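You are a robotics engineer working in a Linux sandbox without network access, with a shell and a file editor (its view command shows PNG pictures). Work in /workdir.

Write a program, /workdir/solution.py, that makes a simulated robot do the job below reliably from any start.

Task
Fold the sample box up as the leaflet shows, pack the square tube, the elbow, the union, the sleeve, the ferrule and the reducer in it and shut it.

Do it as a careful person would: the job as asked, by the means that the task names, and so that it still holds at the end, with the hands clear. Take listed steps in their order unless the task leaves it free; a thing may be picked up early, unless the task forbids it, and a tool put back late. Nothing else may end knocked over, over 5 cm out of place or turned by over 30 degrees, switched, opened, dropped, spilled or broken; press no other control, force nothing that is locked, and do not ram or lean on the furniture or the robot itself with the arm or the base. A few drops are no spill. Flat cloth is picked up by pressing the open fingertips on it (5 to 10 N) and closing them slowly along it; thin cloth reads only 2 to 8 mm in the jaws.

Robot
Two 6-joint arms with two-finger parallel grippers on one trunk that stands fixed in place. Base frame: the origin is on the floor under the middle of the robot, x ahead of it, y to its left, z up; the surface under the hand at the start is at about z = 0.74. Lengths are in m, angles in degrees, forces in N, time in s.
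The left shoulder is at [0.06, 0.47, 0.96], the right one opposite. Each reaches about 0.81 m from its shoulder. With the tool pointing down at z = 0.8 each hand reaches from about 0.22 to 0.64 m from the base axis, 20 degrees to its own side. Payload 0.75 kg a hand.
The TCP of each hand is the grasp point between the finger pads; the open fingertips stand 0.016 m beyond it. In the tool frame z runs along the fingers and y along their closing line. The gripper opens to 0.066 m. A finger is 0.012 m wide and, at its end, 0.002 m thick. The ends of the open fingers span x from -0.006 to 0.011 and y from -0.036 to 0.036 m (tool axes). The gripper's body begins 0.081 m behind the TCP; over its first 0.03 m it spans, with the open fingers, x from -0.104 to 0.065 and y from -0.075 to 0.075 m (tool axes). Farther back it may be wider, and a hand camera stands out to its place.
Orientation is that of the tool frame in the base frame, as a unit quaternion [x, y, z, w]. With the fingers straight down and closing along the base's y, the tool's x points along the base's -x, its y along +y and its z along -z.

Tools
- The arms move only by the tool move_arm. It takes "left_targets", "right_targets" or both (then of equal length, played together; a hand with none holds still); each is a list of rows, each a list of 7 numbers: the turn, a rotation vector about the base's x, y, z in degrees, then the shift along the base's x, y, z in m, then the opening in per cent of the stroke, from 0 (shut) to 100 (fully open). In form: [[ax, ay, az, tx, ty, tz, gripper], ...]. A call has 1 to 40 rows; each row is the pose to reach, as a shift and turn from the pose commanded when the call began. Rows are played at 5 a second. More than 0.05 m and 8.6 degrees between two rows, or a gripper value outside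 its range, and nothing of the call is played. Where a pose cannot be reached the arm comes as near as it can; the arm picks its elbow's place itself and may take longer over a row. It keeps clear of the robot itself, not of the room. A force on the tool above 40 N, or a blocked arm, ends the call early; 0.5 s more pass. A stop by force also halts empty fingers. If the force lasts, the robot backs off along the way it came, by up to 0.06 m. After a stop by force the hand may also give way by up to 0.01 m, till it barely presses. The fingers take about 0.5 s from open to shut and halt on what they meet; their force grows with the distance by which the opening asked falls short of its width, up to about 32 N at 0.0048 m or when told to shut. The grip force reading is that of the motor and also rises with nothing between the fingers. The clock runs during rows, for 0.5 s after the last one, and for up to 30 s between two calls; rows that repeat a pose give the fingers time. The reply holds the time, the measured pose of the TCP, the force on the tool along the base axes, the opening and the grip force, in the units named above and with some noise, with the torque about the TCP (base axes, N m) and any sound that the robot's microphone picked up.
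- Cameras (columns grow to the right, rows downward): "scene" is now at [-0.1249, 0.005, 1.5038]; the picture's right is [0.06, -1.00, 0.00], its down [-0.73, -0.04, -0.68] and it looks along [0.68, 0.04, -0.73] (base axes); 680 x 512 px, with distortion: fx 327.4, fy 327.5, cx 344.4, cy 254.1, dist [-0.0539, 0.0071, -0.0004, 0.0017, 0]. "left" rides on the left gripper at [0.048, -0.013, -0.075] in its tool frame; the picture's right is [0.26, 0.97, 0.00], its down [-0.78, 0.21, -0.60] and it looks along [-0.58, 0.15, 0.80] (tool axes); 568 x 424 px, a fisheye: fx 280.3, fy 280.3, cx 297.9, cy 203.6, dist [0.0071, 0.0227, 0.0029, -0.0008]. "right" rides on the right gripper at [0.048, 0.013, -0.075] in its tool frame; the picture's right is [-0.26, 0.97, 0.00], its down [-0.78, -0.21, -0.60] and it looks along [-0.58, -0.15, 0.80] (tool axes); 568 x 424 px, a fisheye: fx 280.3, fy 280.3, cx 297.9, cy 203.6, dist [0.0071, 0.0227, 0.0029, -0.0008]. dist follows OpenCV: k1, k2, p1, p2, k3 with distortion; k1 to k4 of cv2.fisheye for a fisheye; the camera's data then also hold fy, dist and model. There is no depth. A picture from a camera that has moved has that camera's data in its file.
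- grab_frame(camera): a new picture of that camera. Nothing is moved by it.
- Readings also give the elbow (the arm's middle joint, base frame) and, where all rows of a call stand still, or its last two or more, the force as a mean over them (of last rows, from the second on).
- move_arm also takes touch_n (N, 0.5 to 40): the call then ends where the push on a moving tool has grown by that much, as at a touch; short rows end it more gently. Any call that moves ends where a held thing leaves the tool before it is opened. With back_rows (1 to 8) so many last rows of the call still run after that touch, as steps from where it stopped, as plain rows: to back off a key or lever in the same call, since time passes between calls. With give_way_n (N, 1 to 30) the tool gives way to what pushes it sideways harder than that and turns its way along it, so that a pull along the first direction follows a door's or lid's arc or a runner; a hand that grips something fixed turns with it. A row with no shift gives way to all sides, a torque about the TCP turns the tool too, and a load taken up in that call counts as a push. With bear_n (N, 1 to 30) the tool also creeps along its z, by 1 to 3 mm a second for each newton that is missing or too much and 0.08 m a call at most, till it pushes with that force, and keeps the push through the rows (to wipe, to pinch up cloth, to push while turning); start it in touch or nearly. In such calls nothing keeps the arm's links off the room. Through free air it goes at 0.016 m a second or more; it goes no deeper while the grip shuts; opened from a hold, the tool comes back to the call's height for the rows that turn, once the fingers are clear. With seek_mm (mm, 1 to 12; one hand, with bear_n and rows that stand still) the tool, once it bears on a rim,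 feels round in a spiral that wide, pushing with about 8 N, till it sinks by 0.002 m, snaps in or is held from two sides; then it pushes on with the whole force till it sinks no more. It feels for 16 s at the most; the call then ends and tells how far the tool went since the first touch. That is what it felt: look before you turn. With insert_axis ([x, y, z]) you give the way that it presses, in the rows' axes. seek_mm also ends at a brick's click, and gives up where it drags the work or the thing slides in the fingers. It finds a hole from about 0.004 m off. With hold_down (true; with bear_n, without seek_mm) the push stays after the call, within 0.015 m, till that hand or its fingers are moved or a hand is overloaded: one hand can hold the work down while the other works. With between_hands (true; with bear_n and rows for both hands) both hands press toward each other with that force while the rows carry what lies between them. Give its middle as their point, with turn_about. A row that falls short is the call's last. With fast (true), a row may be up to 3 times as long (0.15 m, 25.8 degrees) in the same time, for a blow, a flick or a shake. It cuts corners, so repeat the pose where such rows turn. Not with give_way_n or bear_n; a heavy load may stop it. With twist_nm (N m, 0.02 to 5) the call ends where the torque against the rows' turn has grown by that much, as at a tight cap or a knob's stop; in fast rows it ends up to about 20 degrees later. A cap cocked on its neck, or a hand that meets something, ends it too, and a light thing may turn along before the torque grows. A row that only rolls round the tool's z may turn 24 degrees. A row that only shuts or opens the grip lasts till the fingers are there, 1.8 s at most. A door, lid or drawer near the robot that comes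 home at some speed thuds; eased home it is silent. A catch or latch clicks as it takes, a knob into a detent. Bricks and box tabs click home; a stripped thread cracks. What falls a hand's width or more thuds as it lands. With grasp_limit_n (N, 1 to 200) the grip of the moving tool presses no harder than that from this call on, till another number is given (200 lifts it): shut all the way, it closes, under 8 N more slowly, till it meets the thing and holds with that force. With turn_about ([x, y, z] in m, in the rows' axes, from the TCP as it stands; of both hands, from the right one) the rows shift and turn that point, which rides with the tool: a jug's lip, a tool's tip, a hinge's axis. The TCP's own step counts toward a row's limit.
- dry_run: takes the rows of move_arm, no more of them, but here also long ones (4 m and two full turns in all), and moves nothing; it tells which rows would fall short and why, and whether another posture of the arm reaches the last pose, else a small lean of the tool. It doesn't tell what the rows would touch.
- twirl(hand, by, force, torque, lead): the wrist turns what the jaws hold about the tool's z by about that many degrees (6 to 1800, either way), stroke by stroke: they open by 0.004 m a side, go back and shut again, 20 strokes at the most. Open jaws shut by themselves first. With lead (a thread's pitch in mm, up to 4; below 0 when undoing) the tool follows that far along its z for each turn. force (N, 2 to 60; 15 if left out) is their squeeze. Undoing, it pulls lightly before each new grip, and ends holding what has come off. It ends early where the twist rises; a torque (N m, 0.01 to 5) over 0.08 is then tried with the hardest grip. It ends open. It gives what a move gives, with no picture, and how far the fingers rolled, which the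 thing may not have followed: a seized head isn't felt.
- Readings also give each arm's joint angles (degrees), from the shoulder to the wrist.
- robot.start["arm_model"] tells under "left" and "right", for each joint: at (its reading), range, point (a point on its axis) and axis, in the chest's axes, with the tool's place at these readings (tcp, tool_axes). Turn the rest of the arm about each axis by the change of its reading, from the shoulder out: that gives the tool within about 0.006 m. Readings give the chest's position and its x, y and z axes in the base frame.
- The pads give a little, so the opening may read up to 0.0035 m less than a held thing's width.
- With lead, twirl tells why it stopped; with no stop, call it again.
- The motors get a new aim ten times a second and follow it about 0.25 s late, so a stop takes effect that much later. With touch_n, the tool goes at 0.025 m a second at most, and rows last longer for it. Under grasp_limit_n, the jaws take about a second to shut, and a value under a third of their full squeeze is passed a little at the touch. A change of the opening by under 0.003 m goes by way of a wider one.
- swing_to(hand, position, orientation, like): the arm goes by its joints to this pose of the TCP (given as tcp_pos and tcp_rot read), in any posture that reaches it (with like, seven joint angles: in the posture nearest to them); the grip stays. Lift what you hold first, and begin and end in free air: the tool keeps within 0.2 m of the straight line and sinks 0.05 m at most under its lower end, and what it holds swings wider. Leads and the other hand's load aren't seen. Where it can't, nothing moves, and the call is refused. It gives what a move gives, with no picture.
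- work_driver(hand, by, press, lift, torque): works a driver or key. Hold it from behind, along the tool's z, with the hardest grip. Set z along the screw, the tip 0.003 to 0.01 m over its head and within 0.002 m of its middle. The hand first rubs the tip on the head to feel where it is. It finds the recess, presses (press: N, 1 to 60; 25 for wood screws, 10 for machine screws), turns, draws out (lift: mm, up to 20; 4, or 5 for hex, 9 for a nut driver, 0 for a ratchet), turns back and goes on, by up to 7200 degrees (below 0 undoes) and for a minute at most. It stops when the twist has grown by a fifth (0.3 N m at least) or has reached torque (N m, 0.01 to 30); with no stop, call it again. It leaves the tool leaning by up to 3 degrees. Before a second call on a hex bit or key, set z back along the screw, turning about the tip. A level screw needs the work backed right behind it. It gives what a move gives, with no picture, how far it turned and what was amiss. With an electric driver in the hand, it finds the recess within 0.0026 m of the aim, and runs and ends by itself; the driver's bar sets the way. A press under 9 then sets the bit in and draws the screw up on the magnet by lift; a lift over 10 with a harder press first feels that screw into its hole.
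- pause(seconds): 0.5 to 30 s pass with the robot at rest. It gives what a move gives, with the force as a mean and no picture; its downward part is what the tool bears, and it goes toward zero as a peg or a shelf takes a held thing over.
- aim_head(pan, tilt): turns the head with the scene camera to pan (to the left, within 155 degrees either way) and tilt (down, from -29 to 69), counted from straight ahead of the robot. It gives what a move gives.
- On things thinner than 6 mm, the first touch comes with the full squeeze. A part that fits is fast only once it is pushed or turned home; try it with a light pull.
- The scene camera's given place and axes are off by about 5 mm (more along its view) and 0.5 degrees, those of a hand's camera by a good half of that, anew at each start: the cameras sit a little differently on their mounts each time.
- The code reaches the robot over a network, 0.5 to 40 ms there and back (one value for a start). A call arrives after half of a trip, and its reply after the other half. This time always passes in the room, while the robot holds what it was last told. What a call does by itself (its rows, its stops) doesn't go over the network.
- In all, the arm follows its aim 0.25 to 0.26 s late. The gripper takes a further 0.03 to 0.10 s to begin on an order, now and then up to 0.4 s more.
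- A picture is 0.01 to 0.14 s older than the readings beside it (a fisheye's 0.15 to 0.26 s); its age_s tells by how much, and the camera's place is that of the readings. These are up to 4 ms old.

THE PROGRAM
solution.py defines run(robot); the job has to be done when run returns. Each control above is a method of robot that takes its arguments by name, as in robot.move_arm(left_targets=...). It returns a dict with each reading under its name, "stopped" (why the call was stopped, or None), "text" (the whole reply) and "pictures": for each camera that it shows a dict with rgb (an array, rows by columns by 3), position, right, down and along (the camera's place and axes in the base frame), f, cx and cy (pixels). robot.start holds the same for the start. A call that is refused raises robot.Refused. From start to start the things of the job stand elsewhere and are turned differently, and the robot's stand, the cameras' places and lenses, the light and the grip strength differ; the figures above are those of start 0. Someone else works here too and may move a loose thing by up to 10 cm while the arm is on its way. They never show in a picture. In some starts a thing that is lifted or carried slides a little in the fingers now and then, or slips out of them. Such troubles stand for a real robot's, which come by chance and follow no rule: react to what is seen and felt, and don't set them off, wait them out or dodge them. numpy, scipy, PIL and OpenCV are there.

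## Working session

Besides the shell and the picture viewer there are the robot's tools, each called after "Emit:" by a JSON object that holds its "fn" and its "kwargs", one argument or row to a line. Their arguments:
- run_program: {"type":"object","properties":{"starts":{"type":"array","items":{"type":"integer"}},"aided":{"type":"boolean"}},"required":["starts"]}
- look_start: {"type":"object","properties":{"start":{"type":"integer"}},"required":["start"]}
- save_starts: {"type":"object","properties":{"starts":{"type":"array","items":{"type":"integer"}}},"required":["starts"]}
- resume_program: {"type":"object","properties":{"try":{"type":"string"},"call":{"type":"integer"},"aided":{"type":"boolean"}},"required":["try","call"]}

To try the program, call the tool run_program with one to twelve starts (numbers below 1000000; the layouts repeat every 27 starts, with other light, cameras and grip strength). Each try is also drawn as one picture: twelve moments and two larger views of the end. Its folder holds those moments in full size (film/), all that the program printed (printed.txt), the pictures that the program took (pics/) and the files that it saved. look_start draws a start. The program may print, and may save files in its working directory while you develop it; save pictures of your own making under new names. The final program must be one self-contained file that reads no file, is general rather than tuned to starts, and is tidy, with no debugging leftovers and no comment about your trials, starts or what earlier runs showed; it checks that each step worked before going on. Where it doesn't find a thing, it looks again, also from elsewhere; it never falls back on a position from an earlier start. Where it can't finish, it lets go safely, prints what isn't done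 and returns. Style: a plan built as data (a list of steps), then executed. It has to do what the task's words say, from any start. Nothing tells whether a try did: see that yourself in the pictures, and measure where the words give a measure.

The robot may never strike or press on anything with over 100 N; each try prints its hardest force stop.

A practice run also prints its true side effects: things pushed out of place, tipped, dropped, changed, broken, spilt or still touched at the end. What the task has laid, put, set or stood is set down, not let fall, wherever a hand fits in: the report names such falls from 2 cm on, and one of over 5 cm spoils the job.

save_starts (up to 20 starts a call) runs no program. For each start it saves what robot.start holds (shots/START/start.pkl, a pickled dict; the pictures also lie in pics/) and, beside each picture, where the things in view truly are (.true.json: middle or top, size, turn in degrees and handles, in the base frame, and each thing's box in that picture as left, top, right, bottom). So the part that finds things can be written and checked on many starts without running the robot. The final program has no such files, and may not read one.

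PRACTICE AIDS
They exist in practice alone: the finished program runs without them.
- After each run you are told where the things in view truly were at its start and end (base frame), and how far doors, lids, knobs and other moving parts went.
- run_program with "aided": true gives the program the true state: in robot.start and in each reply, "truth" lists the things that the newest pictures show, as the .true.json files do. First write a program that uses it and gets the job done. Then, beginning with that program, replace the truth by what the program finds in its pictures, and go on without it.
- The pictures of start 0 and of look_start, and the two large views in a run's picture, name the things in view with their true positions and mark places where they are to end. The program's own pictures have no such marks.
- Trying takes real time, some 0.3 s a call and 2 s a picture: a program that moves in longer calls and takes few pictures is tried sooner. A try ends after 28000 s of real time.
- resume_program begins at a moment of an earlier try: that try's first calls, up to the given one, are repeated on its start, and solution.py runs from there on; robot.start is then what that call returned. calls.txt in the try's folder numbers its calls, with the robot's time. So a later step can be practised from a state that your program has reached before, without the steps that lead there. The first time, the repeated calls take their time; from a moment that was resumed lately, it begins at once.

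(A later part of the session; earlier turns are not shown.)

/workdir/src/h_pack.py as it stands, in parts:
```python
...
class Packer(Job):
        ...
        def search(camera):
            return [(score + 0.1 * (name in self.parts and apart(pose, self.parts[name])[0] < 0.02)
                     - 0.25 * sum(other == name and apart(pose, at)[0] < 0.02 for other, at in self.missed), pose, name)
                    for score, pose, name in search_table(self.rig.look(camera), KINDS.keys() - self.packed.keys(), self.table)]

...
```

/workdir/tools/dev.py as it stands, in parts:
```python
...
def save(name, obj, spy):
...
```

View /tmp/trays101.png

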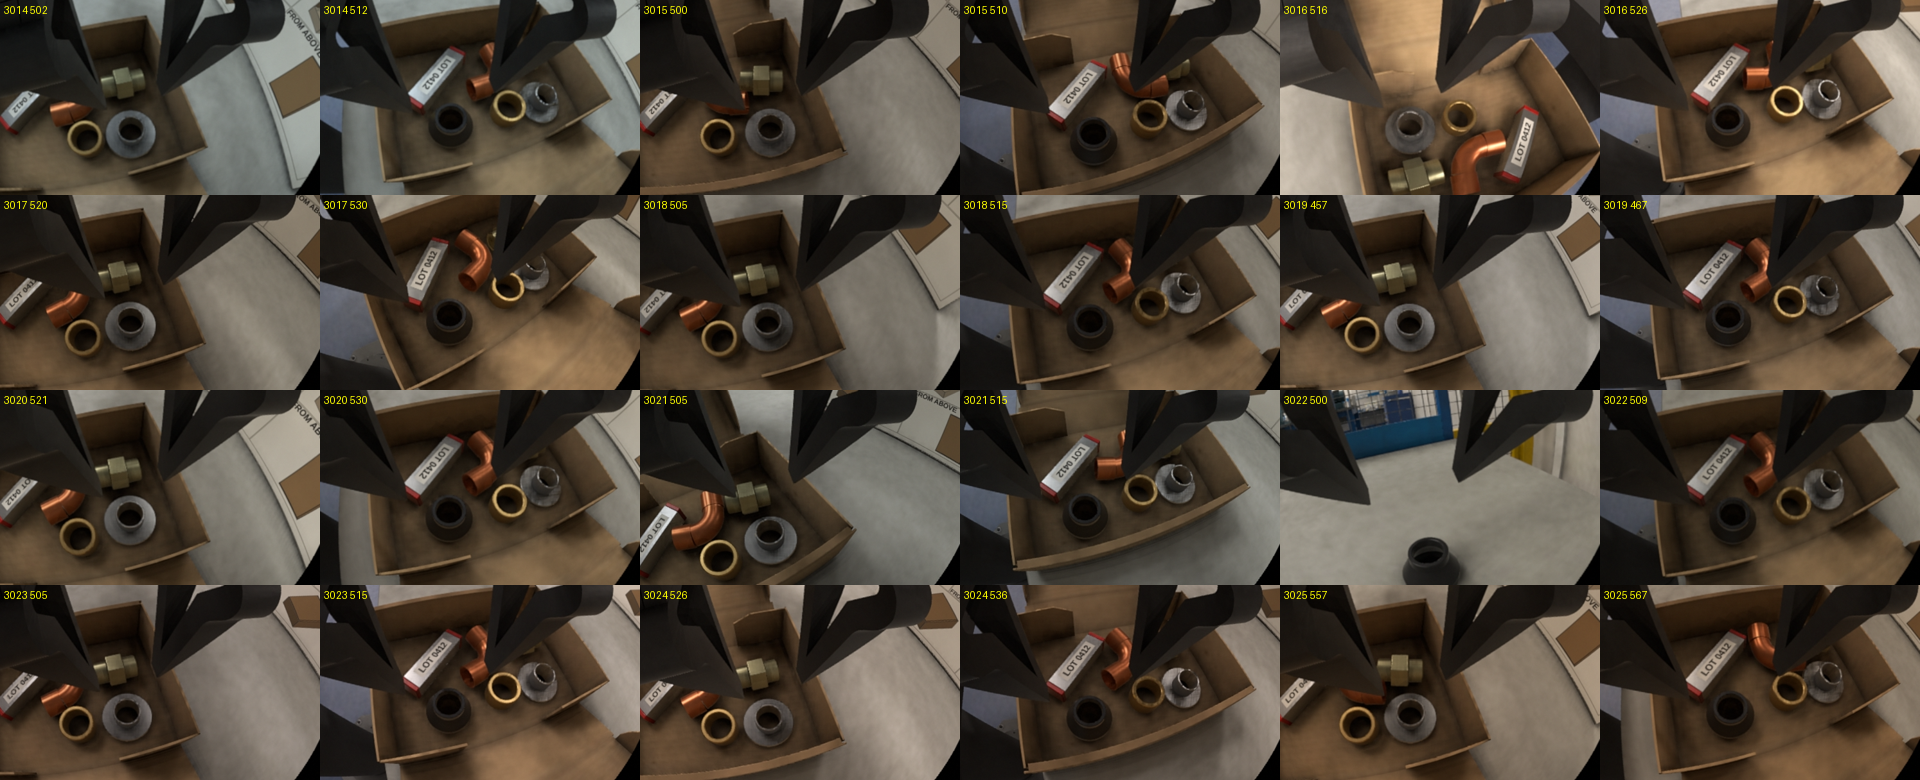

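View /tmp/ends101.png

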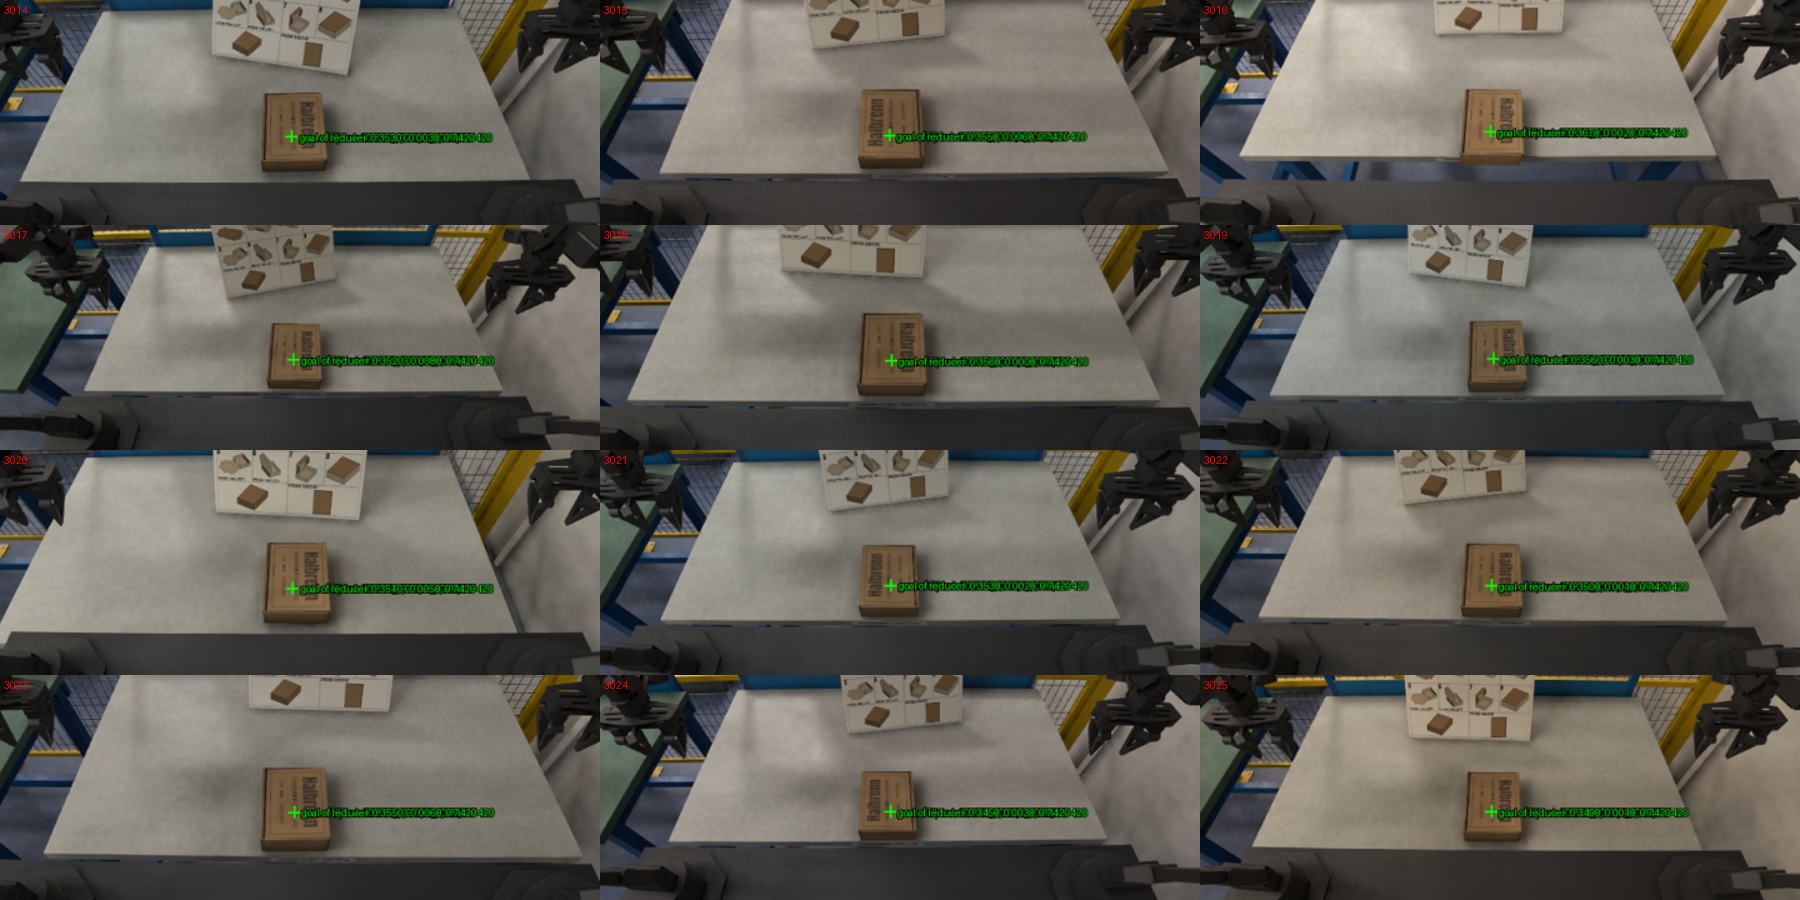

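```bash
cd /workdir; python3 - <<'E'
import glob,re,numpy as np
from PIL import Image
n=lambda p:int(re.search(r'(\d+)_\w+\.png',p)[1])
P=sorted(glob.glob('runs/101_start3022/pics/*.png')); sc={n(p) for p in P if 'scene' in p}
lone=[p for p in P if 'scene' not in p and not ({n(p)-1,n(p)-2}&sc)]
Image.fromarray(np.hstack([np.array(Image.open(p).convert('RGB').rotate(180).resize((426,318))) for p in lone[-7:-3]])).save('/tmp/u3022.png')
E
for f in runs/095_start*/printed.txt; do [ -s $f ] && echo $f && cut -c1-160 $f; done
```

```text
runs/095_start1026/printed.txt
fold the far back ear in: stopped in row 22 (left hand): the held thing left the tool; the commanded pose is now the measured one
fold the far back ear in: it found no way there; nothing moved
bend the inner wall up: the left hand cannot reach [ 0.413 -0.136  0.759]
bend the inner wall up: the left hand cannot reach [ 0.427 -0.136  0.773]
bend the inner wall up: the left hand cannot reach [ 0.441 -0.138  0.773]
bend the inner wall up: the left hand cannot reach [ 0.451 -0.138  0.773]
Not done: bend the inner wall up; crease the inner wall; roll the front wall over the ears; stand the far wing up; stand the near wing up; crease the lid's flap
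runs/095_start1028/printed.txt
stand the near side wall up: stopped in row 6 (left hand): the force on the tool passed its limit at 40 N (the readings are from after the stop); the commanded 
pack the square tube: the square tube is not in the fingers
```

View /tmp/u3022.png

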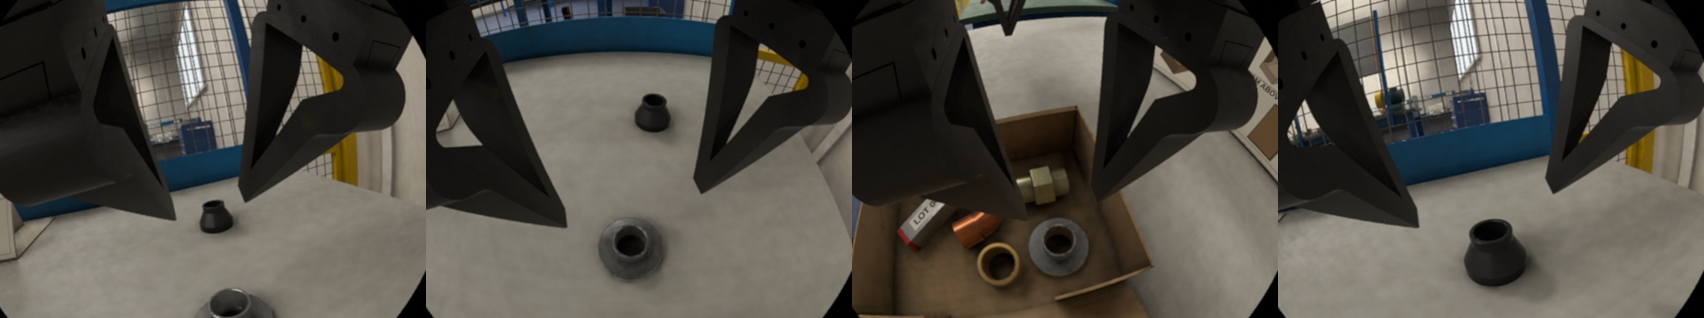

